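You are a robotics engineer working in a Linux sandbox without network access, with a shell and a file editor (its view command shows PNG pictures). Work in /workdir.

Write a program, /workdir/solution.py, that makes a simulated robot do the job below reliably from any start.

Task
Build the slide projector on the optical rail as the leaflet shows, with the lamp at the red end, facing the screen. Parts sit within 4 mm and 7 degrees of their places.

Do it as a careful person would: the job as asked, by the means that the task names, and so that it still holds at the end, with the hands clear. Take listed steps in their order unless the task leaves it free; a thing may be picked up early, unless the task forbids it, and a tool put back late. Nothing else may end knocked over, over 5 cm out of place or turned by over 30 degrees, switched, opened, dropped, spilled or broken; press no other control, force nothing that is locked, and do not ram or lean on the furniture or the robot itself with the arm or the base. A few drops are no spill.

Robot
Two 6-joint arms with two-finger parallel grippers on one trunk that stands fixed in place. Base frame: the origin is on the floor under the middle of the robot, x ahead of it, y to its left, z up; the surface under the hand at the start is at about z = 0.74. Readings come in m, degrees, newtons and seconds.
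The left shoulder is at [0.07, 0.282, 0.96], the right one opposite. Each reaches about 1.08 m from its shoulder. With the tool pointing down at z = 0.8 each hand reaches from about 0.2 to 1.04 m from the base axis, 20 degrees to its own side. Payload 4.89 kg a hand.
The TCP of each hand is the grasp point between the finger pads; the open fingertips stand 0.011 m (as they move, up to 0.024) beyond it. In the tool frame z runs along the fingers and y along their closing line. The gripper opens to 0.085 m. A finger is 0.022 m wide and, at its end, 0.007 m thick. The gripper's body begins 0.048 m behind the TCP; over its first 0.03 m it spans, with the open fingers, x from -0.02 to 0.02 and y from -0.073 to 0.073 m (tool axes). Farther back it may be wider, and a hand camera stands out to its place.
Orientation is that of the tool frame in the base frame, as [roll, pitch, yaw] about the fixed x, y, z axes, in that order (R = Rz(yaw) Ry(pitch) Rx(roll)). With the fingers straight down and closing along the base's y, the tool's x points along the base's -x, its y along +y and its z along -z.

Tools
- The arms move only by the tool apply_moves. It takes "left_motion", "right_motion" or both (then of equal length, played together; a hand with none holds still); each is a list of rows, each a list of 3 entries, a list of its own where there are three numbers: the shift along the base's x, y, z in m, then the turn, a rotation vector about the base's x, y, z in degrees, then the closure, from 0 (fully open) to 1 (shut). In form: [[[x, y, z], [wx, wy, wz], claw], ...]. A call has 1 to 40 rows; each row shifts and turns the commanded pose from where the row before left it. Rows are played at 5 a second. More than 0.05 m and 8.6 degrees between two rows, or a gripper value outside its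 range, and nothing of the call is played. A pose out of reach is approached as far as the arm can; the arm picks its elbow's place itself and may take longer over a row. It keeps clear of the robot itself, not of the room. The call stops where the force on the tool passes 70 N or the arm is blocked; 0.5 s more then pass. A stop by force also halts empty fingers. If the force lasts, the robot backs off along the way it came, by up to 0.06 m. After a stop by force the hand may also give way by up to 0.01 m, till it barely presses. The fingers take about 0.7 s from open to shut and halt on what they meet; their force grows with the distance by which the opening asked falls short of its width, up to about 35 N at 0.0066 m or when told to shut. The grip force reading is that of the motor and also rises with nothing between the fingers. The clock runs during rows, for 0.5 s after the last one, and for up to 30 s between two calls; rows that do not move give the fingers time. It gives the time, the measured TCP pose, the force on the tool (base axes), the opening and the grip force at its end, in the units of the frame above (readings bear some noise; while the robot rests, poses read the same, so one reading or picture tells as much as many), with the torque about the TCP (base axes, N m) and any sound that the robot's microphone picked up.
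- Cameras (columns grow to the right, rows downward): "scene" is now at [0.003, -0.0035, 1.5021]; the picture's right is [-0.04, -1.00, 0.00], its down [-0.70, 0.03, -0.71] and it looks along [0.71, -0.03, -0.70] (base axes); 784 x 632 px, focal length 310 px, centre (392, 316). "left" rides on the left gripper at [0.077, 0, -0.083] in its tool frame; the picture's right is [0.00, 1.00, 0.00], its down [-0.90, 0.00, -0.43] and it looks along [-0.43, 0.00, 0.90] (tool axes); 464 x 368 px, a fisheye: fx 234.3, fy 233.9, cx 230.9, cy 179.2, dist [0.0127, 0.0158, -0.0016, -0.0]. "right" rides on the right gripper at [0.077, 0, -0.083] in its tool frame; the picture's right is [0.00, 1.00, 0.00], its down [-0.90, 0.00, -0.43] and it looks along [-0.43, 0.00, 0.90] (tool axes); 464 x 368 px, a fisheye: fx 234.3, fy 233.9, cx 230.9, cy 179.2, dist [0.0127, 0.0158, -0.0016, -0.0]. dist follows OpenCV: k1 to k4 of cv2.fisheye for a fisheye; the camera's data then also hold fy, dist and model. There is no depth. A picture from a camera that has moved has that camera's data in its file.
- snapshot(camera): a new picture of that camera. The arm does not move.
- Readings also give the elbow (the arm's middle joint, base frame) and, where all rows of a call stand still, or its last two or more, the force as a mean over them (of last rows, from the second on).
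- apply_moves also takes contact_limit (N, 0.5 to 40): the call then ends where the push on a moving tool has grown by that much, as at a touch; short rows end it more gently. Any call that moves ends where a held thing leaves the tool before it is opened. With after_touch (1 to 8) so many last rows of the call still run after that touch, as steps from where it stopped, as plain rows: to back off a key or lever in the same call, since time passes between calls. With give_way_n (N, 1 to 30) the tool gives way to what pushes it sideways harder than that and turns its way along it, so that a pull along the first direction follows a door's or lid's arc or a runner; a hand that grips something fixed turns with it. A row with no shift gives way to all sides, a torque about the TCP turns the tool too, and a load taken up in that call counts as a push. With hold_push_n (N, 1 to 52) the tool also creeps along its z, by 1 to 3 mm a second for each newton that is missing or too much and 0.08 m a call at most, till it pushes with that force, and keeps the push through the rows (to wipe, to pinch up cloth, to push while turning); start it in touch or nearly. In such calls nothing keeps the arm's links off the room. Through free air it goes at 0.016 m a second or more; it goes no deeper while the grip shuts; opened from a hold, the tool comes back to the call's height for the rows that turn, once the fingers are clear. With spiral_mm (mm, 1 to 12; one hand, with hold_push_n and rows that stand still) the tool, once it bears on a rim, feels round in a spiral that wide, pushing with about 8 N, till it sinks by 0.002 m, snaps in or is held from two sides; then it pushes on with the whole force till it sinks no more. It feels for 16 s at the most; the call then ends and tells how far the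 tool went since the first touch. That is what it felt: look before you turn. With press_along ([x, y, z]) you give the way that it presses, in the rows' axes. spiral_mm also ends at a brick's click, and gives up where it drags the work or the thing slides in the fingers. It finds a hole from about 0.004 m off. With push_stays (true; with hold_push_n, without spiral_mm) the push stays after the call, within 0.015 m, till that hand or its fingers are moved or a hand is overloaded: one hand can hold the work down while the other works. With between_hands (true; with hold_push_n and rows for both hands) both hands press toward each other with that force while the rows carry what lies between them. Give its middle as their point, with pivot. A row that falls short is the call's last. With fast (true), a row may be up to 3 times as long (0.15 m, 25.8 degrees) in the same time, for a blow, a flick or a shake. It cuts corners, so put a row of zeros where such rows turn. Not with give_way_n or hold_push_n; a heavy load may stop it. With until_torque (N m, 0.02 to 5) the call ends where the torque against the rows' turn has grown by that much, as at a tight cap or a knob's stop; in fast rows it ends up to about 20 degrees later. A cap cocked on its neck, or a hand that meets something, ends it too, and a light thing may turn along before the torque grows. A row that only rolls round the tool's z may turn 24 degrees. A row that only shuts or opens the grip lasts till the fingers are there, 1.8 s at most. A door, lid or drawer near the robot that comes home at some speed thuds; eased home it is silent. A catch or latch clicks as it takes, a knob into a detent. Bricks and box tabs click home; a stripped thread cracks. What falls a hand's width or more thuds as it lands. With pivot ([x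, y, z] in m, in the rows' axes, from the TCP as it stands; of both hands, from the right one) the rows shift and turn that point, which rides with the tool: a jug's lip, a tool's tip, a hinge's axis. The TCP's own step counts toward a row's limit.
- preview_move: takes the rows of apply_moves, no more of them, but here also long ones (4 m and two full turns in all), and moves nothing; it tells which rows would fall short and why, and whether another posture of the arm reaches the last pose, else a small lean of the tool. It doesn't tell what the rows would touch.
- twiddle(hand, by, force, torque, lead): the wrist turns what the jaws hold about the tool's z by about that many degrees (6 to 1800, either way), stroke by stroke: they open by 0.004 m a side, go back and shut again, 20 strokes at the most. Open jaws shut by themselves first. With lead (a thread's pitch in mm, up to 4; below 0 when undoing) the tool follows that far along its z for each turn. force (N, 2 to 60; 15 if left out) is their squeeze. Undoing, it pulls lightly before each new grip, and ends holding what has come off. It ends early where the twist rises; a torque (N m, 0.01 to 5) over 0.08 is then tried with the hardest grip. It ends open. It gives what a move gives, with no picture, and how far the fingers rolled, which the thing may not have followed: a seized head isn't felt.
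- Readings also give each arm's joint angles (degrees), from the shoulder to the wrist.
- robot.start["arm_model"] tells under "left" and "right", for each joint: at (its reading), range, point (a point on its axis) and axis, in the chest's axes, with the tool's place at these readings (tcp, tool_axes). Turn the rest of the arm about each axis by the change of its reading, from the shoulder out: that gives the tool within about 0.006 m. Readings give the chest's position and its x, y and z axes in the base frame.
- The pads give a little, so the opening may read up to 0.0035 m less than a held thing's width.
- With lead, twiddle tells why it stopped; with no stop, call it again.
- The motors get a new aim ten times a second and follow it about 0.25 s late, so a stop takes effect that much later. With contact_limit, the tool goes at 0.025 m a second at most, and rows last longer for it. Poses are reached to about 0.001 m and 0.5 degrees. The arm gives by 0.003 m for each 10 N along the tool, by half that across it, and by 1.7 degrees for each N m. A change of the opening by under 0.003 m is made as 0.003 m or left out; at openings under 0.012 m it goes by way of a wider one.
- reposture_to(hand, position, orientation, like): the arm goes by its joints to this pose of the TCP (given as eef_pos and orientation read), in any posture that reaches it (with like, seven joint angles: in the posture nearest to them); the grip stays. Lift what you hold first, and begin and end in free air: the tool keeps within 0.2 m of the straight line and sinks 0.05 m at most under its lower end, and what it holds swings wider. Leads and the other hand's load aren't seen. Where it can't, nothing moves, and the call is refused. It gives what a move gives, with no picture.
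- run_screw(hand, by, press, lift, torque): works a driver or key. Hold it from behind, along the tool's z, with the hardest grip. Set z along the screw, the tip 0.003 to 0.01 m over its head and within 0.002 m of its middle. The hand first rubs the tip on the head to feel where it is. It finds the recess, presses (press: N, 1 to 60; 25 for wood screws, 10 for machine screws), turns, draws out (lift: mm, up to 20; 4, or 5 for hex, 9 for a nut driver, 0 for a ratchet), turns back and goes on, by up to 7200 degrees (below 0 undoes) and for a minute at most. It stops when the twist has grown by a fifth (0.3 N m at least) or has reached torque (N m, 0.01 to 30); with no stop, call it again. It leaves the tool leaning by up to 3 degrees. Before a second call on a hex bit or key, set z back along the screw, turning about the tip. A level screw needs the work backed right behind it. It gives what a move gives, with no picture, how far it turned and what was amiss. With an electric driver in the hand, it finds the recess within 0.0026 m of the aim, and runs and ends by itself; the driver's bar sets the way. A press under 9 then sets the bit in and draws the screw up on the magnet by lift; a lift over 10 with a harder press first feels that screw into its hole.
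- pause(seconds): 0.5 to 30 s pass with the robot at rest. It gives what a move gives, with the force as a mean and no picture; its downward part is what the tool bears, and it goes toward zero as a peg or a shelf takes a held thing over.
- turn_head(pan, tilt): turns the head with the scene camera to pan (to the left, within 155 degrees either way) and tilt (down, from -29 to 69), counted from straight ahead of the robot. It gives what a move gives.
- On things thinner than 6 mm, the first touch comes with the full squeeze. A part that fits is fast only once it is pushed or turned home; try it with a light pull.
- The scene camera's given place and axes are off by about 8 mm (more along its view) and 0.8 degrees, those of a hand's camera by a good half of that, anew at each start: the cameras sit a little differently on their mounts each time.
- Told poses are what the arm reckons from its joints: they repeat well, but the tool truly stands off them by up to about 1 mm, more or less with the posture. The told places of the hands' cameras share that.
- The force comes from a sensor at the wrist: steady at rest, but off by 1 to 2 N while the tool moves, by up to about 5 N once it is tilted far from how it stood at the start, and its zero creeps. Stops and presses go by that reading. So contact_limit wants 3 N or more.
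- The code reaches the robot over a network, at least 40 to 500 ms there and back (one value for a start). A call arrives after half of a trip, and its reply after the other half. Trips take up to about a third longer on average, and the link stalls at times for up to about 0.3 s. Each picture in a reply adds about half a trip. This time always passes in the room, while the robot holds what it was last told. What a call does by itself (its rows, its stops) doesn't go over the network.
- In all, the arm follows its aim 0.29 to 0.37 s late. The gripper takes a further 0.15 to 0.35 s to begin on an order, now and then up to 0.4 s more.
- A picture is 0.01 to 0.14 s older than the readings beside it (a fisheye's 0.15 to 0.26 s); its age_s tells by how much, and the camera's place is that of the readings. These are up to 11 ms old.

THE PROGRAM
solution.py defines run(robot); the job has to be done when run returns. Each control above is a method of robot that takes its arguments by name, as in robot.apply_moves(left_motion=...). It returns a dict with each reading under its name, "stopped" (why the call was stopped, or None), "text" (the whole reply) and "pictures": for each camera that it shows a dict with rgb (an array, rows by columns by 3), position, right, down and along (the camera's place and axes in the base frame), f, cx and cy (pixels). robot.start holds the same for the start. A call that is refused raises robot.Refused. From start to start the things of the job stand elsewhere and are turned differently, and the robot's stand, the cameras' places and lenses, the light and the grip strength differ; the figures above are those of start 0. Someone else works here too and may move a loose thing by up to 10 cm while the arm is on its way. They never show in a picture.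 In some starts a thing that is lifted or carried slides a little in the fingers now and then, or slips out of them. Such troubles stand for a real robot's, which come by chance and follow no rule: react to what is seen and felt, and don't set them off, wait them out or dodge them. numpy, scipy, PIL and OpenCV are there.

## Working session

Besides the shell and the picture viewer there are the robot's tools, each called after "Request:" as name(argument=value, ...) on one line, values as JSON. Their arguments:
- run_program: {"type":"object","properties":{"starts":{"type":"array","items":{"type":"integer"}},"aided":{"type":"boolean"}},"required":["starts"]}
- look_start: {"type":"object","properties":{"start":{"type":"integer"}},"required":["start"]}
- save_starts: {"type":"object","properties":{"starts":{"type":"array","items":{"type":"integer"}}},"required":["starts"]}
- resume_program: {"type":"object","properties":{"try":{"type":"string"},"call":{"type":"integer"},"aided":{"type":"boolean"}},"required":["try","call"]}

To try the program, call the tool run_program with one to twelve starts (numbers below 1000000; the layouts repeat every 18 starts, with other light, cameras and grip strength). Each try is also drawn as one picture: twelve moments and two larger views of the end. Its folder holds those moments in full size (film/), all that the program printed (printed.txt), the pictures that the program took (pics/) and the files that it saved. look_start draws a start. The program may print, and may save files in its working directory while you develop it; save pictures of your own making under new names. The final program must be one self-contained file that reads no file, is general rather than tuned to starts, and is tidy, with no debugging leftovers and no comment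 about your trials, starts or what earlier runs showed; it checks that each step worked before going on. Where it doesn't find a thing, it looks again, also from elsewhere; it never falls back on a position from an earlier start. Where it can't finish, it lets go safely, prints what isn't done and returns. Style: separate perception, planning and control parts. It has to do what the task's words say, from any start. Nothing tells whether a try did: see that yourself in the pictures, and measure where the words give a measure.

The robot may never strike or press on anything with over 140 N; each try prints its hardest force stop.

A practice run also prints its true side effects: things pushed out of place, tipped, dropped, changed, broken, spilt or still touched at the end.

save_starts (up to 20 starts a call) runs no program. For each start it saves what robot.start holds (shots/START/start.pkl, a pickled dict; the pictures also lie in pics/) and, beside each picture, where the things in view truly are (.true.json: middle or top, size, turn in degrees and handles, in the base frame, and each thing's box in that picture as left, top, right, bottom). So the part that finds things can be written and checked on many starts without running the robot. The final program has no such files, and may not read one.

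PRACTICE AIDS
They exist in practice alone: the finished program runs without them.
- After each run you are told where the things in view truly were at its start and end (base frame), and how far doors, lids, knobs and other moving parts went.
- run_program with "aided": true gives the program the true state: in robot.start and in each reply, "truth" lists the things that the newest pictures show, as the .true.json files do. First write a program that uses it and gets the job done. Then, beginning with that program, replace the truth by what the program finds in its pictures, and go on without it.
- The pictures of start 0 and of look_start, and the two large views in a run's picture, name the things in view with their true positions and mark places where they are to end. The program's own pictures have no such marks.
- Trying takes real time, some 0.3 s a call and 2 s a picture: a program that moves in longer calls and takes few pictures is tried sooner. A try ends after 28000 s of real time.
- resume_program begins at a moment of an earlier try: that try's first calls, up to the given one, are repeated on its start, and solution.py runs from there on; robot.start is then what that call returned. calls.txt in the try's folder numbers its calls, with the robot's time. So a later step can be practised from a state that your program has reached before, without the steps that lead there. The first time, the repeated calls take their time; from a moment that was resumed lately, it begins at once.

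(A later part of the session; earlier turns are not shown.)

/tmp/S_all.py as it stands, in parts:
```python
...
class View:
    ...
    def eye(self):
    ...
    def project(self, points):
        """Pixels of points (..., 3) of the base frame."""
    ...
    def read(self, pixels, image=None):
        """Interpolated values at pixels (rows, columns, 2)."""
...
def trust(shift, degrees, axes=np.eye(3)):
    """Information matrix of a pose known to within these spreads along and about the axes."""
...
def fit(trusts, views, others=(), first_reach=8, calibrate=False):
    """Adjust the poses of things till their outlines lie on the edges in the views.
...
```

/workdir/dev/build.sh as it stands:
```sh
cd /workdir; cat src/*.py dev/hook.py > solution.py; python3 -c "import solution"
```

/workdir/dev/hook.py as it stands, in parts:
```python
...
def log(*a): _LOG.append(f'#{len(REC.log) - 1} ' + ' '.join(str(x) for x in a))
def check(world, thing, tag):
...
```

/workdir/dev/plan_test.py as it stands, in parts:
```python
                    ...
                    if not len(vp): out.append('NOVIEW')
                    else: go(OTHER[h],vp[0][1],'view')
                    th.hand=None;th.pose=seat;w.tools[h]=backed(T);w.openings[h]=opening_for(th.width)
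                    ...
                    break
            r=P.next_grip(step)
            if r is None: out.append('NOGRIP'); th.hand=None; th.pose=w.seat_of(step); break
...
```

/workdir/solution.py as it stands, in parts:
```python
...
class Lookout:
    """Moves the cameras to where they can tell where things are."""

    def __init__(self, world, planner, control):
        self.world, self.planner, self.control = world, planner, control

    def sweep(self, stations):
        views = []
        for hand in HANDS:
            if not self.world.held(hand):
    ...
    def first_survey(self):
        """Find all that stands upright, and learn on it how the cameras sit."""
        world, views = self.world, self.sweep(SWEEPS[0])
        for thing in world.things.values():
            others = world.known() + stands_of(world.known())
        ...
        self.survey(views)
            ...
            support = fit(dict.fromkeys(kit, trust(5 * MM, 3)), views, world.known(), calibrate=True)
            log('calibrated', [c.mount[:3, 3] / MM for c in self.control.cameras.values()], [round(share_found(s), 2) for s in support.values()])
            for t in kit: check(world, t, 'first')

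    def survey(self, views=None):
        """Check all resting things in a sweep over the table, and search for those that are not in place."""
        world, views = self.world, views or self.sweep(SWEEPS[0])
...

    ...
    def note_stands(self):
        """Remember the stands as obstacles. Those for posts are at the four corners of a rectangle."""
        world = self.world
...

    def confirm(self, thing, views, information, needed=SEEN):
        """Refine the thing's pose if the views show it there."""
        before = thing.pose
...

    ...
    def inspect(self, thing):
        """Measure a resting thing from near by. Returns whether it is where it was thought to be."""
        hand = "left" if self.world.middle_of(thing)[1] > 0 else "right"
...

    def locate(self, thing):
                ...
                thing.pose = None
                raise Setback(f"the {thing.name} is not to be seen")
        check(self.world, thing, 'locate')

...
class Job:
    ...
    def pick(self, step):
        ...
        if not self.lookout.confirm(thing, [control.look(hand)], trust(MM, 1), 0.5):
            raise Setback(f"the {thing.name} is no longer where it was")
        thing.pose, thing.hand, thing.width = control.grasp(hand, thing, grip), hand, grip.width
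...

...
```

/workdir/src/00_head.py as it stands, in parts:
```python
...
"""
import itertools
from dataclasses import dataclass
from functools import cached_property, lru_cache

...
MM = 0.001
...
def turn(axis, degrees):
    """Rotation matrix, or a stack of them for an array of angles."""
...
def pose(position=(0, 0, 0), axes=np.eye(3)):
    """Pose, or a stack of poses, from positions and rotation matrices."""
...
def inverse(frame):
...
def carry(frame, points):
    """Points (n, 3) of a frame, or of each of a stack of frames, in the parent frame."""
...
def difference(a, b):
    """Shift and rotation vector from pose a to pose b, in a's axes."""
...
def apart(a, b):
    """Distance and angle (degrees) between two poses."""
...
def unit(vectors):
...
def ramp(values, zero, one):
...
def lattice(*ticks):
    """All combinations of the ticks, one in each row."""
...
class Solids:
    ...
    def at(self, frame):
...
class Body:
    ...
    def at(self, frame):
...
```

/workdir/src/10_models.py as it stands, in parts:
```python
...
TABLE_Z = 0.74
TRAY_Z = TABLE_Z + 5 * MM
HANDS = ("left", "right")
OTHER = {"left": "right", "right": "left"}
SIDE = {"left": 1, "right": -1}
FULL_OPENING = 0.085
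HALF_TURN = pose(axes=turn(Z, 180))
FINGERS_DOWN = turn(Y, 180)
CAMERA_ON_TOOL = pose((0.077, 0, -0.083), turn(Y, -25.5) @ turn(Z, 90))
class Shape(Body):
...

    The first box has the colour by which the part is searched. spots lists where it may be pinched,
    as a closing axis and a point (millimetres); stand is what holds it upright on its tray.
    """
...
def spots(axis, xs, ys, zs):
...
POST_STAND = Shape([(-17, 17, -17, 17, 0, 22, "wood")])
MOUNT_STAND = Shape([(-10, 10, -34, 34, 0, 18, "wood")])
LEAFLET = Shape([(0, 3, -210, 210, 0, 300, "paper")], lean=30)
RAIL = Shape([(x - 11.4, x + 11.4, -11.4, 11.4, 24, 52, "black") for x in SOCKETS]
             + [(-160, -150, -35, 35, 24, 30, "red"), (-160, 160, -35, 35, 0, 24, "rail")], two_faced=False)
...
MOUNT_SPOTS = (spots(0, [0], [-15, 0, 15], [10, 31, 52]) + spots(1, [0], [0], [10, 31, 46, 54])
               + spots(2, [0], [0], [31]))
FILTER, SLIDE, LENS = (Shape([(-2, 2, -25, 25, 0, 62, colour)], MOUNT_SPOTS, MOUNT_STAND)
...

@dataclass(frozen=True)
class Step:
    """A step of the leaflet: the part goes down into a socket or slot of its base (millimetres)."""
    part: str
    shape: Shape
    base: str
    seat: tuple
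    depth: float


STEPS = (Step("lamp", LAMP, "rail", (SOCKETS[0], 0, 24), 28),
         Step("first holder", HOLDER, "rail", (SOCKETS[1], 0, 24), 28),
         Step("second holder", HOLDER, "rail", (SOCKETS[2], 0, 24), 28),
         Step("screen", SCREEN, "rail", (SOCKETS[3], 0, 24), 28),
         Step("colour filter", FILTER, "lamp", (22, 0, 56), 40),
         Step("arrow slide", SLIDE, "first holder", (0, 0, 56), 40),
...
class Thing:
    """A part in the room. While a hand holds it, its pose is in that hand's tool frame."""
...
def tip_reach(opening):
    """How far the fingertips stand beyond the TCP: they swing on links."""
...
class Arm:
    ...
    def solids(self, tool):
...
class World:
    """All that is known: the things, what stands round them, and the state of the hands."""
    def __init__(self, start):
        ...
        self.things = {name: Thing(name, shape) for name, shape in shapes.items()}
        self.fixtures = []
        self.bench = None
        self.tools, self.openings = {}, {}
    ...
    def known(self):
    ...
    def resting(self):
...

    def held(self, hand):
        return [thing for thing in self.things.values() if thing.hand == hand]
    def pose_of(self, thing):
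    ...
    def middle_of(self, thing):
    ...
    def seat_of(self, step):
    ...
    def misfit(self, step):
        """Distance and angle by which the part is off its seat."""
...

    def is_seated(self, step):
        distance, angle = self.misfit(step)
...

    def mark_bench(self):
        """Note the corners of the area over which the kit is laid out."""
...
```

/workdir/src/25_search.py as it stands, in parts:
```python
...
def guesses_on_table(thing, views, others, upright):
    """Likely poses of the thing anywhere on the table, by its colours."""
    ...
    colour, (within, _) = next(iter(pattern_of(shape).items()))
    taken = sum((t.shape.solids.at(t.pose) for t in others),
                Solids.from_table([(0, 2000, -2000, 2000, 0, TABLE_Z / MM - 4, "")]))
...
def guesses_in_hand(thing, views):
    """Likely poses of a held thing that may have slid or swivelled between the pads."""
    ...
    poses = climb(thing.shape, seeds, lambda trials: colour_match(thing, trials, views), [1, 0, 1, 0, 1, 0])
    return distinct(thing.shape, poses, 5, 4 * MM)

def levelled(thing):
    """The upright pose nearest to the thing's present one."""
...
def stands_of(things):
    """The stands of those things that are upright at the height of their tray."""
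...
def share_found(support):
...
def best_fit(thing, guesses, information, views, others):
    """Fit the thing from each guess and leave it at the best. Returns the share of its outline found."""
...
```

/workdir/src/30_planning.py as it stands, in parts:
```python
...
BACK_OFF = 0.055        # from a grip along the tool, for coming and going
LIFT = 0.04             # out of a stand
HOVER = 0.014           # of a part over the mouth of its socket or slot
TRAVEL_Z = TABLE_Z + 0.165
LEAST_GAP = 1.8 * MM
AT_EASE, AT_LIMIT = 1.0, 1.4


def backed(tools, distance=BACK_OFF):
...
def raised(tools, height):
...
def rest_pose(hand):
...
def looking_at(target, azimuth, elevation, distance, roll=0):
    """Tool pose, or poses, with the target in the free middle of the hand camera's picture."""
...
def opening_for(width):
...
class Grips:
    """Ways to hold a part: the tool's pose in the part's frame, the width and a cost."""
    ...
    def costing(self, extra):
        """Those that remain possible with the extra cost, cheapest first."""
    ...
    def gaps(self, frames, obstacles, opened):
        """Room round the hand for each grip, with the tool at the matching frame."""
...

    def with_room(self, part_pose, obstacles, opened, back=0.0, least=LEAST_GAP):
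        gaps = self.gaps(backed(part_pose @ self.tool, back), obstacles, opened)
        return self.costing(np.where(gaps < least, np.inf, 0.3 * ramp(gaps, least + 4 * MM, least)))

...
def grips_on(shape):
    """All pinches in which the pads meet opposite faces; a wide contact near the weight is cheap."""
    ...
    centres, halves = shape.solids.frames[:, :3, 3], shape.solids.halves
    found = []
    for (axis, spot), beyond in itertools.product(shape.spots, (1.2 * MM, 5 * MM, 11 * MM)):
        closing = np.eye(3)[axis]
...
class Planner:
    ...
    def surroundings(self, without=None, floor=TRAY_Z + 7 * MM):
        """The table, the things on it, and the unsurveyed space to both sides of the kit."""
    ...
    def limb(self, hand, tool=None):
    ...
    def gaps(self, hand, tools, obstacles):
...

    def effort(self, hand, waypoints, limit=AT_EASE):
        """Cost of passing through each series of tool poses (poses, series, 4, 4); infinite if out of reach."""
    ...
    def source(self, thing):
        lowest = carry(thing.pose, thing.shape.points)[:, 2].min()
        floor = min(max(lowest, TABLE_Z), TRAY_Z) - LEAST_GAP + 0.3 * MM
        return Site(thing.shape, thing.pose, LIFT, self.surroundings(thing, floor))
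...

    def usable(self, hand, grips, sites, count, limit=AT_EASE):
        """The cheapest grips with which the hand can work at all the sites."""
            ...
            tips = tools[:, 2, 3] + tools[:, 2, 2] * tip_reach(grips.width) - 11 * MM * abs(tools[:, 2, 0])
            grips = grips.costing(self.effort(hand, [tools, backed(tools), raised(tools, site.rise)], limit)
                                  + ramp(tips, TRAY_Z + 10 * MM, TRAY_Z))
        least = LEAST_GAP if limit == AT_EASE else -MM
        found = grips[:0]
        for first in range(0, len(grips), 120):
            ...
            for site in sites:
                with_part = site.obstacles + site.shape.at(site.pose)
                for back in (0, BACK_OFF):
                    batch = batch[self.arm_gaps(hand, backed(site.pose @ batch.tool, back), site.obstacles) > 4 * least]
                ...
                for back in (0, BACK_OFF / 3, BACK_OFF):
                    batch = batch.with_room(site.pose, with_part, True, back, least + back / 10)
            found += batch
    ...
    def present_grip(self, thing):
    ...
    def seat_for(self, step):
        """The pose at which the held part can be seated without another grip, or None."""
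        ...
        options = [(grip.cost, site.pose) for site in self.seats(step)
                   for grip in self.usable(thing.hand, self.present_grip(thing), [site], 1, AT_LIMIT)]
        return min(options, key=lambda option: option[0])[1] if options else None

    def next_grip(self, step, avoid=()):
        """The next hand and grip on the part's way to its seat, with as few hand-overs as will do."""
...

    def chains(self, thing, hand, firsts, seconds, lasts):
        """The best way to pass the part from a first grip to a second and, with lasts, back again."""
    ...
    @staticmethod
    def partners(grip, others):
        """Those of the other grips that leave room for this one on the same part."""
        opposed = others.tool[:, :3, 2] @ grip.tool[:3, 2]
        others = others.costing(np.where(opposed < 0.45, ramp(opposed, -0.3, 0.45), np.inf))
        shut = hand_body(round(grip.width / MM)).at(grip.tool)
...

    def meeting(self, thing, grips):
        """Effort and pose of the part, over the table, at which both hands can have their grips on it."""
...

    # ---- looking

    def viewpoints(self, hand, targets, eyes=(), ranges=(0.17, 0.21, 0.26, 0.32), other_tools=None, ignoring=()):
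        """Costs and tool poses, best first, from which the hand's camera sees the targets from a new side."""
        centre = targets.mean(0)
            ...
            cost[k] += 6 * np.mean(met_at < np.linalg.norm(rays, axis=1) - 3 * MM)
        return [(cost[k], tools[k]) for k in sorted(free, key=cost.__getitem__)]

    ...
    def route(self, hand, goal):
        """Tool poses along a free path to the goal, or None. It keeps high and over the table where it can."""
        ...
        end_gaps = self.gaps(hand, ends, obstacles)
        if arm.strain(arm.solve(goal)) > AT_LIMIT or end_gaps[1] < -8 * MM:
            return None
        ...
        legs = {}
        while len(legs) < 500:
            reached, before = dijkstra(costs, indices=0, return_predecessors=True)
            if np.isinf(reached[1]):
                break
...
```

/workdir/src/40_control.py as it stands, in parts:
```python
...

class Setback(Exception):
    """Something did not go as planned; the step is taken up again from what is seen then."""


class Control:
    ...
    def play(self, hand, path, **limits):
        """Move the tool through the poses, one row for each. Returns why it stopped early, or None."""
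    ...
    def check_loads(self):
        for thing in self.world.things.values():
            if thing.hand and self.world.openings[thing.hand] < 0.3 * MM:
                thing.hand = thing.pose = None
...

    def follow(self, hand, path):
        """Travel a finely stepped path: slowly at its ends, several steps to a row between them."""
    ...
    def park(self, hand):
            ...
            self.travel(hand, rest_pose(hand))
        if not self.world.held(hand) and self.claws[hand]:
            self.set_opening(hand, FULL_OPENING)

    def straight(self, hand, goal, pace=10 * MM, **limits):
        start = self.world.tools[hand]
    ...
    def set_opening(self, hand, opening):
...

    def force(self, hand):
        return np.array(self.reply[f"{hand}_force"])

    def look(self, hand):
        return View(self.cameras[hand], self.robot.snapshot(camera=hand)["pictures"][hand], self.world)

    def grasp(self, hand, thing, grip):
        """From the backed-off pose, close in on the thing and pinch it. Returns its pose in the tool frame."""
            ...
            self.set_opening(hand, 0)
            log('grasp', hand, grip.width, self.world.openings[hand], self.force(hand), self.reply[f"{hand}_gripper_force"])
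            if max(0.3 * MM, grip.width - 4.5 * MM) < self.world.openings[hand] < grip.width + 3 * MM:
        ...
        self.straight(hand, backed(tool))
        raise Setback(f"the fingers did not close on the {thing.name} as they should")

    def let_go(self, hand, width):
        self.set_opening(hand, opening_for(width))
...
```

View /workdir/v/a.png

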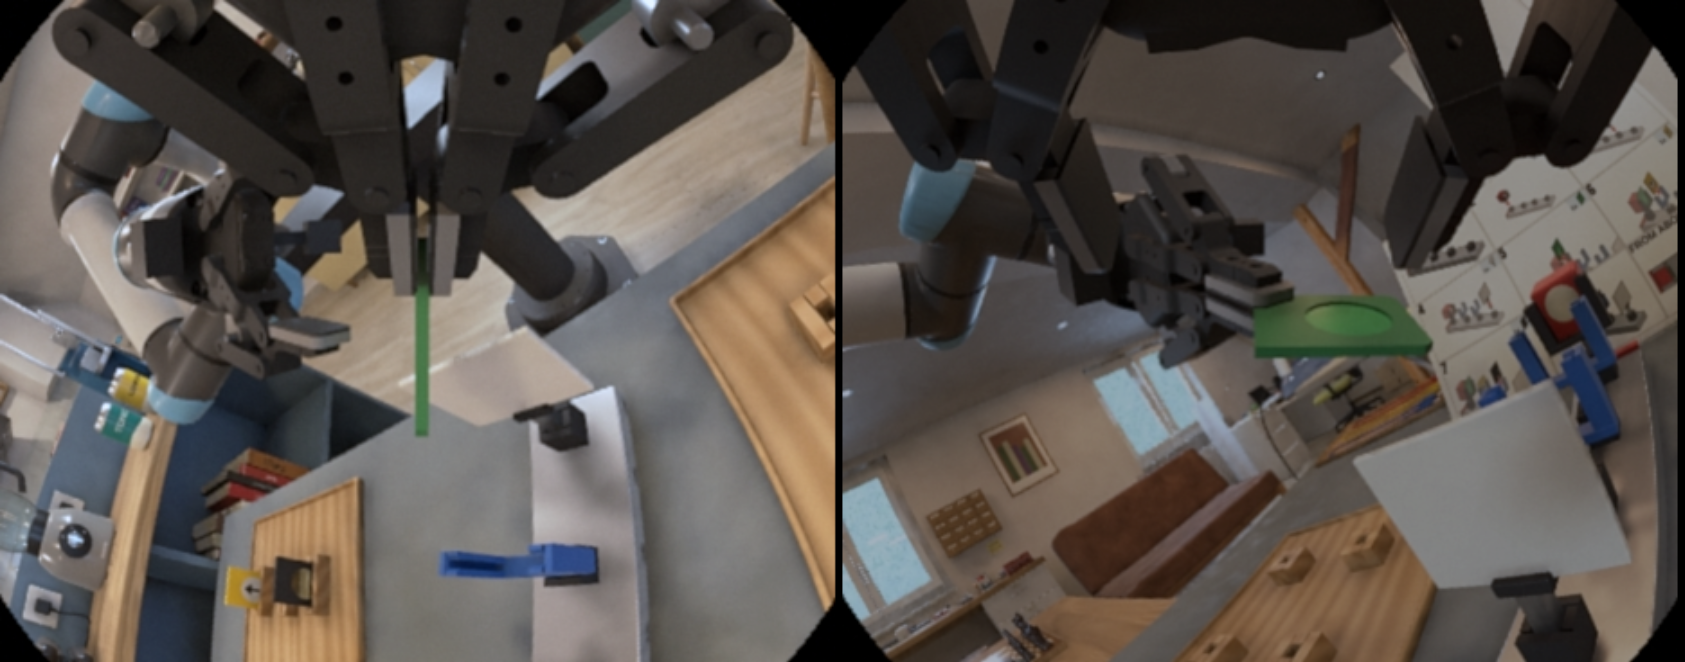

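```bash
cd /workdir; python3 - <<'E'
p='src/10_models.py';s=open(p).read()
s=s.replace("spots(2, [0], [0], [31]))","spots(2, [0], [-12, 0, 12], [0]))")
s=s.replace("as a closing axis and a point (millimetres);","as a closing axis and a point across it (millimetres);")
a=s.index("    def is_seated");b=s.index("    def mark_bench")
s=s[:a]+'''    def judge(self, step):
        """Note whether the part, as last measured, sits in its seat."""
        distance, angle = self.misfit(step)
        self.done.discard(step)
        if not self.things[step.part].hand and distance < 3.2 * MM and angle < 6:
            self.done.add(step)
        return step in self.done

'''+s[b:]
s=s.replace("        self.fixtures = []\n","        self.fixtures, self.done = [], set()\n")
open(p,'w').write(s)

p='src/30_planning.py';s=open(p).read()
s=s.replace('''LEAST_GAP = 1.8 * MM
AT_EASE, AT_LIMIT = 1.0, 1.4
''','''

@dataclass(frozen=True)
class Slack:
    """How strained the arm may be, and how little room the fingers may have."""
    strain: float
    gap: float


EASY, TIGHT, LAST = Slack(1.0, 1.8 * MM), Slack(1.25, 0.3 * MM), Slack(1.4, -MM)
''')
s=s.replace("opened, back=0.0, least=LEAST_GAP):","opened, back, least):")
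s=s.replace("def effort(self, hand, waypoints, limit=AT_EASE):","def effort(self, hand, waypoints, limit):")
s=s.replace("- LEAST_GAP + 0.3 * MM","- EASY.gap + 0.2 * MM").replace("count, limit=AT_EASE):","count, slack):").replace("raised(tools, site.rise)], limit)","raised(tools, site.rise)], slack.strain)")
s=s.replace('''        least = LEAST_GAP if limit == AT_EASE else -MM
        found = grips[:0]''','''        found, least = grips[:0], slack.gap''')
s=s.replace('''                with_part = site.obstacles + site.shape.at(site.pose)\n''','').replace("site.pose, with_part, True","site.pose, site.obstacles, True")
s=s.replace("[site], 1, AT_LIMIT)","[site], 1, LAST)").replace("> AT_LIMIT or","> LAST.strain or")
a=s.index("    found = []\n    for (axis, spot)");b=s.index("@dataclass\nclass Site")
s=s[:a]+'''    found, tip_places = [], np.array([(0, 0, 1.2), (0, 0, 5), (0, 0, 11), (-10.2, 0, 0.9), (10.2, 0, 0.9)]) * MM
    for (axis, spot), tip_place in itertools.product(shape.spots, tip_places):
        closing = np.eye(3)[axis]
        axes = turn(closing, np.arange(0, 360, 10)) @ np.roll(np.eye(3), axis - 1, 0)
        tips = pose(np.array(spot) * MM, axes) @ pose(tip_place)
        touched = carry(tips, pad)
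        covered = (np.abs(touched[:, :, None] - centres) * (1 - closing) <= halves).all(-1)
        high = np.where(covered, (centres + halves)[:, axis], -1).max(-1)
        low = np.where(covered, (centres - halves)[:, axis], 1).min(-1)
        for tip, points, top, bottom in zip(tips, touched, high, low):
            contact = (top > top.max() - 1e-4) & (bottom < bottom.min() + 1e-4)
            width = top.max() - bottom.min()
            if not 0 < width < FULL_OPENING - 4 * MM or contact.sum() < 3:
                continue
            spread = np.linalg.norm(pad[contact].std(0))
            lever = np.linalg.norm(points[contact].mean(0) - shape.mass_centre)
            cost = (3.2 * MM / spread) ** 2 * (1 + lever / 0.06) + (lever / 0.05) ** 2
            cost += ramp(-pad[contact, 2].mean(), 14 * MM, 24 * MM) + ramp(width, 0.07, FULL_OPENING)
            tool = pose(closing * (top.max() + bottom.min()) / 2) @ backed(tip, tip_reach(width))
            if contact.sum() >= 12 or lever < 5 * MM:
                found += [(tool, round(width, 4), cost), (tool @ HALF_TURN, round(width, 4), cost)]
    grips = Grips(*map(np.array, zip(*found)))
    grips = grips[grips.gaps(grips.tool, shape, False) > 0]
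    for back in (0, BACK_OFF / 3, BACK_OFF * 2 / 3):
        grips = grips[grips.gaps(backed(grips.tool, back), shape, True) > EASY.gap]
    return grips


'''+s[b:]
a=s.index("    def next_grip");b=s.index("    def chains")
s=s[:a]+'''    def next_grip(self, step, failed, slack):
        """The next hand and grip on the part's way to its seat, with as few hand-overs as will do, or None."""
        thing, seats = self.world.things[step.part], self.seats(step)
        grips, options = grips_on(thing.shape), []
        for tool in failed:
            alike = np.abs(grips.tool - tool)[:, :3].max(1) < [np.inf, np.inf, 0.3, 0.012]
            grips = grips.costing(3.0 * alike.all(1))
        if thing.hand:
            starts = {thing.hand: self.present_grip(thing)}
        else:
            source = self.source(thing)
            for hand, seat in itertools.product(HANDS, seats):
                options += [(g.cost, hand, g) for g in self.usable(hand, grips, [source, seat], 20, slack)[:1]]
            if any(cost < 7 for cost, _, _ in options):
                return min(options, key=lambda option: option[0])[1:]
            starts = {hand: self.usable(hand, grips, [source], 200, slack) for hand in HANDS}
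        ends = {hand: sum((self.usable(hand, grips, [seat], 120, slack) for seat in seats), grips[:0])
                for hand in HANDS}
        for twice in (False, True):
            for hand, firsts in starts.items():
                seconds, lasts = (grips.costing(0)[:1500], ends[hand]) if twice else (ends[OTHER[hand]], None)
                for cost, first, second in self.chains(thing, hand, firsts, seconds, lasts):
                    options.append((cost + 3, OTHER[hand], second) if thing.hand else (cost + 3, hand, first))
            if options:
                return min(options, key=lambda option: option[0])[1:]
        return None

'''+s[b:]
s=s.replace('''    # ---- looking
''','''    def cheapest_free(self, hand, tools, cost, least):
        """The cheapest of the tool poses at which the hand and its load have room, or None."""
        cost = cost + self.effort(hand, [tools, raised(tools, LIFT)], EASY.strain)
        tools = tools[np.argsort(cost)[:np.isfinite(cost).sum()]]
        obstacles = self.surroundings() + self.limb(OTHER[hand], rest_pose(OTHER[hand]))
        for first in range(0, len(tools), 100):
            batch = tools[first:first + 100]
            for tool in batch[self.gaps(hand, batch, obstacles) > least]:
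                return tool
        return None

    def waiting_pose(self, hand):
        """Where a hand is out of the way. With a load it stays over the table."""
        if not self.world.held(hand):
            return rest_pose(hand)
        low, high = self.world.bench
        place = (low[0], (high if hand == "left" else low)[1] - 0.04 * SIDE[hand], TRAVEL_Z + 0.06)
        heights = np.arange(0, 0.15, 0.02)
        tool = self.cheapest_free(hand, pose(place + np.outer(heights, Z), FINGERS_DOWN), 30 * heights, 0.02)
        return rest_pose(hand) if tool is None else tool

    def laying_pose(self, thing):
        """Tool pose with the held thing lying as flat as may be, just above a free spot of the table."""
        low, high = self.world.bench
        x, y, yaw, lean, roll = lattice(low[0] + np.arange(0, 0.25, 0.06), np.linspace(low[1], high[1], 15),
                                        (-45, 0, 45), np.arange(0, 81, 10), (-90, 0, 90, 180)).T
        axes = turn(Z, yaw) @ turn(Y, -lean) @ FINGERS_DOWN @ turn(Z, roll)
        lowest = carry(pose(axes=axes) @ thing.pose, thing.shape.points)[..., 2].min(1)
        weight = carry(pose(axes=axes) @ thing.pose, thing.shape.mass_centre[None])[:, 0, 2] - lowest
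        tools = pose(np.column_stack([x, y, TRAY_Z + 0.025 - lowest]), axes)
        return self.cheapest_free(thing.hand, tools, 150 * weight, 0.0175)

    # ---- looking
''')
s=s.replace('''        while len(legs) < 500:
            reached, before = dijkstra(costs, indices=0, return_predecessors=True)
''','''        while len(legs) < 400:
            impatience = np.full(costs.shape, 1.02 ** len(legs))
            impatience[tuple(np.array(list(legs), int).reshape(-1, 2).T)] = 1
            reached, before = dijkstra(costs * impatience, indices=0, return_predecessors=True)
''')
open(p,'w').write(s)

p='src/25_search.py';s=open(p).read()
s+='''

def right_way_up(card, views):
    """The pose of a mount with its plain end, and not the end with the window, as the top."""
    patch = lattice([0], (-1.5, 1.5), (-2, 0, 2)) * MM
    probes = np.array([(0, 0, 48), (0, 0, 14), (0, 17, 48), (0, -17, 48), (0, 19, 14), (0, -19, 14)]) * MM
    plainer_top = 0
    for view in views:
        facing = unit(view.eye - card.pose[:3, 3]) @ card.pose[:3, 0]
        pixels = view.project(carry(card.pose @ pose(probes + X * 2 * MM * np.sign(facing)), patch))
        if view.read(pixels, view.clear).min() > 0.99:
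            top, bottom, *margins = view.read(pixels).mean(1)
            above, below = np.linalg.norm([top, bottom] - np.reshape(margins, (2, 2, 3)).mean(1), axis=1)
            plainer_top += (below - above) * facing ** 2 / np.sum((view.eye - card.pose[:3, 3]) ** 2)
    return card.pose if plainer_top >= 0 else card.pose @ pose(Z * card.shape.high[2], turn(X, 180))


def misplaced(things, views, others):
    """Those of the things of which much should be in the views, but little is."""
    stand_ins = [replace(thing) for thing in things]
    support = fit(dict.fromkeys(stand_ins, trust(MM, 1)), views, [t for t in others if t not in things], 3)
    return [thing for thing, stand_in in zip(things, stand_ins)
            if support[stand_in][:, 0].sum() > 50 and share_found(support[stand_in]) < 0.45]
'''
open(p,'w').write(s)
p='src/00_head.py';s=open(p).read()
s=s.replace("import dataclass\n","import dataclass, replace\n").replace("import itertools\n","import itertools\nfrom contextlib import suppress\n")
open(p,'w').write(s)

p='src/40_control.py';s=open(p).read()
a=s.index("    def follow");b=s.index("    def straight")
s=s[:a]+'''    def follow(self, hand, path, **limits):
        """Travel a finely stepped path: slowly at its ends, several steps to a row between them."""
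        chosen, last = [], self.world.tools[hand]
        for k, tool in enumerate(path[:-1]):
            distance, angle = apart(last, path[k + 1])
            if distance > min(0.038, 0.012 + 0.003 * min(k, len(path) - 2 - k)) or angle > 8.3:
                chosen.append(last := tool)
        stopped = self.play(hand, chosen + [path[-1]] * 3, **limits)
        if stopped:
            raise Setback(f"the {hand} arm stopped on its way: {stopped}")

    def way_to(self, hand, goal):
        path = self.planner.route(hand, goal)
        if path is None:
            raise Setback(f"the {hand} arm has no free way")
        return path

    def travel(self, hand, goal):
        self.follow(hand, self.way_to(hand, goal))

    def approach(self, hand, goal):
        """Travel to a goal among the things: look ahead shortly before it, then feel the way in."""
        path = self.way_to(hand, goal)
        far = np.flatnonzero(np.linalg.norm(path[:, :3, 3] - goal[:3, 3], axis=1) > 0.06)
        if len(far):
            self.follow(hand, path[:far[-1] + 1])
            path = path[far[-1] + 1:]
            for thing in misplaced(self.world.kit(), [self.look(hand)], self.world.known()):
                raise Setback(f"the {thing.name} is no longer where it was")
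        self.follow(hand, path, contact_limit=10)

    def park(self, hand):
        goal = self.planner.waiting_pose(hand)
        if apart(self.world.tools[hand], goal)[0] > 0.01:
            self.travel(hand, goal)
        if not self.world.held(hand) and self.claws[hand]:
            self.set_opening(hand, FULL_OPENING)

    def withdraw(self):
        """Get both hands out of the way, whichever can go first."""
        for hand in 2 * sorted(HANDS, key=lambda h: len(self.world.held(h))):
            with suppress(Setback):
                self.park(hand)

'''+s[b:]
s=s.replace('''    def force(self, hand):
        return np.array(self.reply[f"{hand}_force"])

''','').replace("self.force(hand), ","self.reply[f'{hand}_force'], ")
s+='''
    def lay_down(self, thing):
        """Lower the held thing till it touches the table, and let go of it there."""
        hand, tool = thing.hand, self.planner.laying_pose(thing)
        if tool is None:
            raise Setback(f"there is no free spot for the {thing.name}")
        self.travel(hand, raised(tool, LIFT))
        self.straight(hand, raised(tool, -0.035), 3 * MM, contact_limit=4)
        thing.pose, thing.hand = self.world.pose_of(thing), None
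        self.let_go(hand, max(thing.width, self.world.openings[hand]))
'''
open(p,'w').write(s)
p='src/10_models.py';s=open(p).read()
s=s.replace('''    def held(self, hand):''','''    def kit(self):
        """The rail and the parts, as far as they rest at a known place."""
        return [thing for thing in self.resting() if thing.shape is RAIL or thing.shape.stand]

    def held(self, hand):''')
open(p,'w').write(s)
E
cat > src/50_job.py <<'E'

# ======================================================================================
# Job
# ======================================================================================

STANDING = trust((0.01, 0.01, 0.002), (1, 1, 10))
ANYHOW = trust(0.01, 15)
SEEN = 0.6              # share of an outline that has to be found
# Where the left camera looks (x, y), its azimuth, elevation and range; the right one is mirrored.
FIRST_SWEEP = ((0.82, 0.33, 0, 50, 0.42), (1.0, 0.03, -8, 33, 0.56), (0.83, 0.33, 55, 55, 0.4),
               (0.86, 0.04, -60, 52, 0.4), (0.85, 0.3, -45, 65, 0.42))
SECOND_SWEEP = ((0.75, 0.4, 20, 80, 0.42), (1.0, 0.35, 25, 45, 0.45), (0.72, 0.1, -20, 80, 0.38),
                (0.98, 0.1, -35, 50, 0.4))


class Lookout:
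    """Moves the cameras to where they can tell where things are."""

    def __init__(self, world, planner, control):
        self.world, self.planner, self.control = world, planner, control

    # ---- the whole table

    def sweep(self, stations):
        views = []
        self.control.withdraw()
        for hand in HANDS:
            for x, y, azimuth, elevation, distance in () if self.world.held(hand) else stations:
                target = np.array([x, y * SIDE[hand], TABLE_Z + 0.02])
                if self.take_viewpoint(hand, [looking_at(target, azimuth * SIDE[hand], elevation, distance)]):
                    views.append(self.control.look(hand))
            self.control.park(hand)
        if not views:
            raise Setback("no camera can get over the table")
        return views

    def first_survey(self):
        """Find the kit, and learn on it how the cameras sit on their mounts."""
        world, views = self.world, self.sweep(FIRST_SWEEP)
        for thing in world.things.values():
            thing.pose = None
            others = world.known() + stands_of(world.known())
            guesses = guesses_on_table(thing, views, others, upright=True)
            thing.pose = levelled(thing) if best_fit(thing, guesses, STANDING, views, others) > 0.5 else None
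        fit(dict.fromkeys(world.kit(), STANDING), views, world.known() + stands_of(world.kit()), calibrate=True)
        self.survey(views)
        self.require(world.things["rail"])
        for hand in HANDS:
            views += self.circle(hand, [world.things["rail"]], 3)
        support = fit(dict.fromkeys(world.kit(), trust(5 * MM, 3)), views, world.known(), calibrate=True)
        log('calibrated', [c.mount[:3, 3] / MM for c in self.control.cameras.values()], [round(share_found(s), 2) for s in support.values()])
        for t in world.kit(): check(world, t, 'first')

    def survey(self, views=None):
        """Check all resting things in a sweep over the table, and search for those that are not in place."""
        views = views or self.sweep(FIRST_SWEEP)
        if self.take_stock(views):
            self.take_stock(views + self.sweep(SECOND_SWEEP))
        self.note_stands()
        if self.world.kit():
            self.world.mark_bench()

    def take_stock(self, views):
        """Bring the places of the resting things up to date. Returns those that are still missing."""
        world, rail = self.world, self.world.things["rail"]
        placed = [thing for thing in world.things.values() if thing.pose is not None and not thing.hand]
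        for thing in misplaced(placed, views, world.known() + stands_of(placed)):
            thing.pose = None
        for thing in (world.things["leaflet"], rail):
            if thing.pose is None:
                self.search(thing, views)
        for step in STEPS:
            thing = world.things[step.part]
            if thing.pose is None and world.things[step.base].pose is not None:
                thing.pose = world.seat_of(step)
                if not self.confirm(thing, views, trust(2 * MM, 3)):
                    thing.pose = None
        for step in STEPS:
            if world.things[step.part].pose is None:
                world.done.discard(step)
                self.search(world.things[step.part], views)
        return [thing for thing in world.things.values() if thing.pose is None]

    def search(self, thing, views):
        others = self.world.resting() + stands_of(self.world.kit())
        share = best_fit(thing, guesses_on_table(thing, views, others, upright=True), STANDING, views, others)
        if share < 0.75 and thing.shape.stand:
            guesses = [thing.pose, *guesses_on_table(thing, views, others, upright=False)]
            share = best_fit(thing, guesses, ANYHOW, views, others)
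        log('search', thing.name, share)
        check(self.world, thing, 'search')
        if share < (0.4 if thing.shape is LEAFLET else SEEN):
            thing.pose = None

    def note_stands(self):
        """Remember the stands as obstacles. Those for posts are at the four corners of a rectangle."""
        world = self.world
        for stand in stands_of(world.kit()):
            world.fixtures = [old for old in world.fixtures if apart(old.pose, stand.pose)[0] > 0.03] + [stand]
        corners = [stand.pose for stand in world.fixtures if stand.shape is POST_STAND]
        if len(corners) == 3:
            a, b, c = max(itertools.permutations(corners), key=lambda order: apart(*order[:2])[0])
            world.fixtures.append(Thing("stand", POST_STAND, pose((b - c)[:3, 3]) @ a))

    @staticmethod
    def require(thing):
        if thing.pose is None:
            raise Setback(f"the {thing.name} is not to be seen")

    # ---- single things

    def confirm(self, thing, views, information, needed=SEEN):
        """Refine the thing's pose if the views show it there."""
        before = thing.pose
        support = fit({thing: information}, views, self.world.known())[thing]
        log('confirm', thing.name, support.sum(0), round(share_found(support), 2), np.round(np.array(apart(before, thing.pose)) * [1000, 1], 1))
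        if share_found(support) < needed:
            thing.pose = before
        return thing.pose is not before

    def take_viewpoint(self, hand, tools):
        for tool in tools[:20:4]:
            path = self.planner.route(hand, tool)
            if path is not None:
                self.control.follow(hand, path)
                return True
        return False

    def marks_on(self, things):
        return np.vstack([carry(self.world.pose_of(thing), thing.shape.points[::3]) for thing in things])

    def circle(self, hand, things, count):
        """Close views of the things from different sides."""
        self.control.park(OTHER[hand])
        self.control.open_fully(hand)
        views = []
        for _ in range(count):
            tools = self.planner.viewpoints(hand, self.marks_on(things), [v.eye for v in views], ignoring=things)
            if self.take_viewpoint(hand, tools):
                views.append(self.control.look(hand))
        return views

    def inspect(self, thing):
        """Measure a resting thing from near by."""
        self.require(thing)
        hand = "left" if self.world.middle_of(thing)[1] > 0 else "right"
        views = self.circle(hand, [thing], 2 if stands_of([thing]) else 3)
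        if not views or not self.confirm(thing, views, trust(3 * MM, 4)):
            thing.pose = None
            raise Setback(f"the {thing.name} is no longer where it was")
        if thing.shape.stand is MOUNT_STAND:
            thing.pose = right_way_up(thing, views)
        check(self.world, thing, 'inspect')

    def measure_held(self, thing, bases=()):
        """Measure with both cameras how the thing sits in the fingers, and the things that it has to meet."""
        views = [self.control.look(hand) for hand in HANDS]
        trusts = {base: trust(1.5 * MM, 1) for base in bases}
        trusts[thing] = trust((5 * MM, MM, 5 * MM), (1.5, 10, 1.5), thing.pose[:3, :3].T)
        before = {t: t.pose for t in trusts}
        best_fit(thing, [thing.pose, *guesses_in_hand(thing, views)], trusts[thing], views, self.world.resting())
        support = fit(trusts, views, self.world.known(), 6)
        log('held', thing.name, {t.name: s.astype(int).tolist() for t, s in support.items()}, np.round(difference(inverse(before[thing]), inverse(thing.pose)) * np.repeat([1000, 57.3], 3), 1))
        for t in trusts: check(self.world, t, 'held')
        for unseen in (t for t in trusts if share_found(support[t]) < SEEN):
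            for t, t.pose in before.items():
                pass
            raise Setback(f"the {unseen.name} is no longer where it was")

    def check_assembly(self):
        """Measure all parts on the rail from both sides. Returns whether each sits in its seat."""
        world, kit = self.world, self.world.kit()
        views = [view for hand in HANDS for view in self.circle(hand, kit, 2)]
        support = fit(dict.fromkeys(kit, trust(MM, 1)), views, world.known())
        for step in STEPS:
            log('final', step.part, np.round(np.array(world.misfit(step)) * [1000, 1], 1), support[world.things[step.part]].sum(0))
            if world.judge(step) and share_found(support[world.things[step.part]]) < 0.5:
                world.done.discard(step)
        return len(world.done) == len(STEPS)


class Job:
    SETBACKS_PER_STEP = 8

    def __init__(self, robot):
        self.world = World(robot.start)
        self.planner = Planner(self.world)
        self.control = Control(robot, self.world, self.planner)
        self.lookout = Lookout(self.world, self.planner, self.control)
        self.failed_grips = {step: [] for step in STEPS}

    def run(self):
        for hand in HANDS:
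            tool = self.world.tools[hand]
            self.control.straight(hand, raised(tool, rest_pose(hand)[2, 3] - tool[2, 3]), 0.025)
        checked = self.assemble()
        self.clear_hands()
        missing = [step.part for step in STEPS if step not in self.world.done]
        if missing:
            print("Not done, not in place:", ", ".join(missing))
        else:
            print("The projector is built." if checked else "Not done: the last check of the projector.")

    def assemble(self):
        """Take the steps in order. After a setback, look over the table again before going on."""
        setbacks, look_round = Counter(), self.lookout.first_survey
        while max(setbacks.values(), default=0) < self.SETBACKS_PER_STEP:
            try:
                if look_round:
                    look_round()
                    look_round = None
                step = self.next_step()
                log('=====', step and step.part)
                if step:
                    self.carry_out(step, start_over=setbacks[step] % 3 == 2)
                elif self.lookout.check_assembly():
                    return True
                else:
                    raise Setback("the last check found a part out of its seat")
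            except Setback as setback:
                print("Setback:", setback)
                log('SETBACK', setback)
                setbacks[self.next_step()] += 1
                look_round = look_round or self.lookout.survey
        return False

    def next_step(self):
        waiting = [step for step in STEPS if step not in self.world.done]
        return waiting[0] if waiting else None

    def clear_hands(self):
        for hand in HANDS:
            for thing in self.world.held(hand):
                self.control.withdraw()
                with suppress(Setback):
                    self.control.lay_down(thing)
        self.control.withdraw()

    def carry_out(self, step, start_over):
        world, thing = self.world, self.world.things[step.part]
        for held in world.held("left") + world.held("right"):
            if start_over or held is not thing:
                self.control.lay_down(held)
                raise Setback(f"the {held.name} had to be put down")
        self.lookout.require(world.things[step.base])
        if not thing.hand:
            self.lookout.inspect(thing)
            if world.judge(step):
                return
            self.pick(step)
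        for _ in range(4):
            seat = self.planner.seat_for(step)
            if seat is None:
                self.hand_over(step)
            elif self.insert(step, seat):
                return
        raise Setback(f"the {thing.name} does not get to its seat")

    def choose_grip(self, step):
        for slack in (EASY, TIGHT):
            choice = self.planner.next_grip(step, self.failed_grips[step], slack)
            if choice:
                log('grip', choice[0], choice[1].width, choice[1].tool[:3, 2], choice[1].tool[:3, 3], choice[1].cost, slack)
                return choice
        raise Setback(f"no grip leads the {step.part} to its seat")

    def take(self, step, hand, grip):
        """Close in on the part from the backed-off pose and pinch it."""
        thing = self.world.things[step.part]
        place = self.world.pose_of(thing)
        if not self.control.pinch(hand, place @ grip.tool, grip.width):
            self.failed_grips[step].append(grip.tool)
            raise Setback(f"the fingers did not close on the {thing.name} as they should")
        thing.pose, thing.hand, thing.width = inverse(self.world.tools[hand]) @ place, hand, grip.width

    def pick(self, step):
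        thing, control = self.world.things[step.part], self.control
        hand, grip = self.choose_grip(step)
        control.park(OTHER[hand])
        control.set_opening(hand, opening_for(grip.width))
        control.approach(hand, backed(thing.pose @ grip.tool))
        view = control.look(hand)
        if misplaced([thing], [view], self.world.known()):
            raise Setback(f"the {thing.name} is no longer where it was")
        self.lookout.confirm(thing, [view], trust(0.7 * MM, 0.7))
        self.take(step, hand, grip)
        control.straight(hand, raised(self.world.tools[hand], LIFT), 5 * MM)

    def hand_over(self, step):
        thing, control = self.world.things[step.part], self.control
        giver, width = thing.hand, thing.width
        taker, grip = self.choose_grip(step)
        _, place = self.planner.meeting(thing, {giver: self.planner.present_grip(thing)[0], taker: grip})
        control.park(taker)
        control.travel(giver, place @ inverse(thing.pose))
        control.set_opening(taker, opening_for(grip.width))
        control.travel(taker, backed(place @ grip.tool))
        self.lookout.measure_held(thing)
        if len(self.planner.partners(grip, self.planner.present_grip(thing), 0)):
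            self.take(step, taker, grip)
            control.let_go(giver, width)
            control.park(giver)

    def insert(self, step, seat):
        """Bring the held part over its seat and push it home. Returns False if it is still in the hand."""
        world, control = self.world, self.control
        thing, base = world.things[step.part], world.things[step.base]
        hand, observer, depth = thing.hand, OTHER[thing.hand], step.depth * MM
        on_base = inverse(base.pose) @ seat

        def tool_at(height):
            return base.pose @ on_base @ pose(Z * height) @ inverse(thing.pose)

        def height_left():
            return difference(base.pose @ on_base, world.pose_of(thing))[2]

        control.park(observer)
        control.approach(hand, tool_at(depth + HOVER))
        mouth = carry(seat, lattice((-0.012, 0.012), np.linspace(-0.02, 0.02, 5), [depth]))
        self.lookout.take_viewpoint(observer, self.planner.viewpoints(
            observer, np.vstack([self.lookout.marks_on([thing]), mouth]), [(tool_at(depth) @ CAMERA_ON_TOOL)[:3, 3]],
            other_tools=[world.tools[hand], tool_at(0), backed(tool_at(0))]))
        for height in (depth + 7 * MM, depth + 4 * MM):
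            self.lookout.measure_held(thing, [base])
            if self.planner.seat_for(step) is None:
                return False
            control.straight(hand, tool_at(height), 4 * MM)
        for force in (6, 14):
            stopped = control.straight(hand, tool_at(-2 * MM), 2 * MM, contact_limit=force)
            log('insert', bool(stopped), difference(base.pose @ on_base, world.pose_of(thing)) * np.repeat([1000, 57.3], 3), control.reply[f'{hand}_force'])
            if not 2.5 * MM < height_left() < depth - 6 * MM:
                break
        if height_left() > depth / 2:
            control.straight(hand, raised(world.tools[hand], depth + HOVER - height_left()), 5 * MM)
            return False
        thing.pose, thing.hand = world.pose_of(thing), None
        control.let_go(hand, thing.width)
        if not (self.lookout.confirm(thing, [control.look(h) for h in HANDS], trust(MM, 1)) and world.judge(step)):
            control.withdraw()
            self.lookout.inspect(thing)
        log('seated', world.misfit(step))
        check(world, thing, 'seated')
        if not world.judge(step):
            raise Setback(f"the {thing.name} does not sit in its seat")
        control.park(observer)
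        control.park(hand)
        return True


def run(robot):
    Job(robot).run()
E
python3 - <<'E'
import os; os.chdir('/workdir')
p='src/40_control.py';s=open(p).read()
a=s.index("    def grasp");b=s.index("    def let_go")
s=s[:a]+'''    def pinch(self, hand, tool, width):
        """Close in on the tool pose and shut the fingers. If they do not find that width, back off again."""
        self.straight(hand, backed(tool, BACK_OFF - 8 * MM))
        self.straight(hand, tool, 4 * MM, contact_limit=5)
        if apart(self.world.tools[hand], tool)[0] < 2.5 * MM:
            self.set_opening(hand, 0)
            log('grasp', hand, width, self.world.openings[hand], self.reply[f'{hand}_force'], self.reply[f"{hand}_gripper_force"])
            if max(EMPTY, width - 4.5 * MM) < self.world.openings[hand] < width + 3 * MM:
                return True
            self.set_opening(hand, opening_for(width))
        self.straight(hand, backed(tool))
        return False

'''+s[b:]
s=s.replace('''        if not self.world.held(hand) and self.claws[hand]:
''','''        self.open_fully(hand)

    def open_fully(self, hand):
        if self.claws[hand] and not self.world.held(hand):
''').replace("< 0.3 * MM:","< EMPTY:").replace('''

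class Setback''','''
EMPTY = 0.4 * MM        # shut fingers that read less hold nothing


class Setback''')
open(p,'w').write(s)
p='src/30_planning.py';s=open(p).read()
a=s.index("    def partners");b=s.index("    def meeting")
s=s[:a]+s[a:b].replace(", 4 * MM)",", least)").replace("(grip, others):","(grip, others, least=5 * MM):").replace("opposed < 0.45, ramp(opposed, -0.3, 0.45)","opposed < 0.65 - 40 * least, ramp(opposed, -0.3, 0.45)")+s[b:]
s=s.replace('"""Costs and tool poses, best first','"""Tool poses, best first').replace("return [(cost[k], tools[k]) for k in sorted(free, key=cost.__getitem__)]","return tools[sorted(free, key=cost.__getitem__)]")
open(p,'w').write(s)
p='src/25_search.py';s=open(p).read()
s=s.replace("taken = sum((t.shape.solids.at(t.pose) for t in others),","taken = sum((t.shape.solids.at(t.pose) for t in others if not (upright and t.name == \"stand\")),")
open(p,'w').write(s)
p='src/00_head.py';s=open(p).read()
s=s.replace("import itertools\n","import itertools\nfrom collections import Counter\n")
open(p,'w').write(s)
p='dev/plan_test.py';s=open(p).read()
s=s.replace("vp[0][1]","vp[0]").replace("P.next_grip(step)","P.next_grip(step,[],EASY) or P.next_grip(step,[],TIGHT)")
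open(p,'w').write(s)
E
sh dev/build.sh; python3 dev/plan_test.py "[2,3]"
```

```text
[2814, 2558, 2558, 2560, 3398, 3398, 3398] 3.8938608169555664
2 | L40/10/0.6 R46/90/0.2 L46/50/0.9 | L60/30/0.5 | L60/10/0.6 | L4/0/0.8 | L4/40/2.5 R4/110/0.2 L50/40/1.3 | R50/40/7.6 L50/40/1.4 | L4/40/0.9 9s
3 | L40/10/0.3 | L60/10/0.5 | L60/10/4.0 R60/70/0.2 L60/40/1.3 | L4/20/2.1 R4/50/0.9 | R4/10/0.8 | R50/40/2.2 | R4/20/0.4 8s
```

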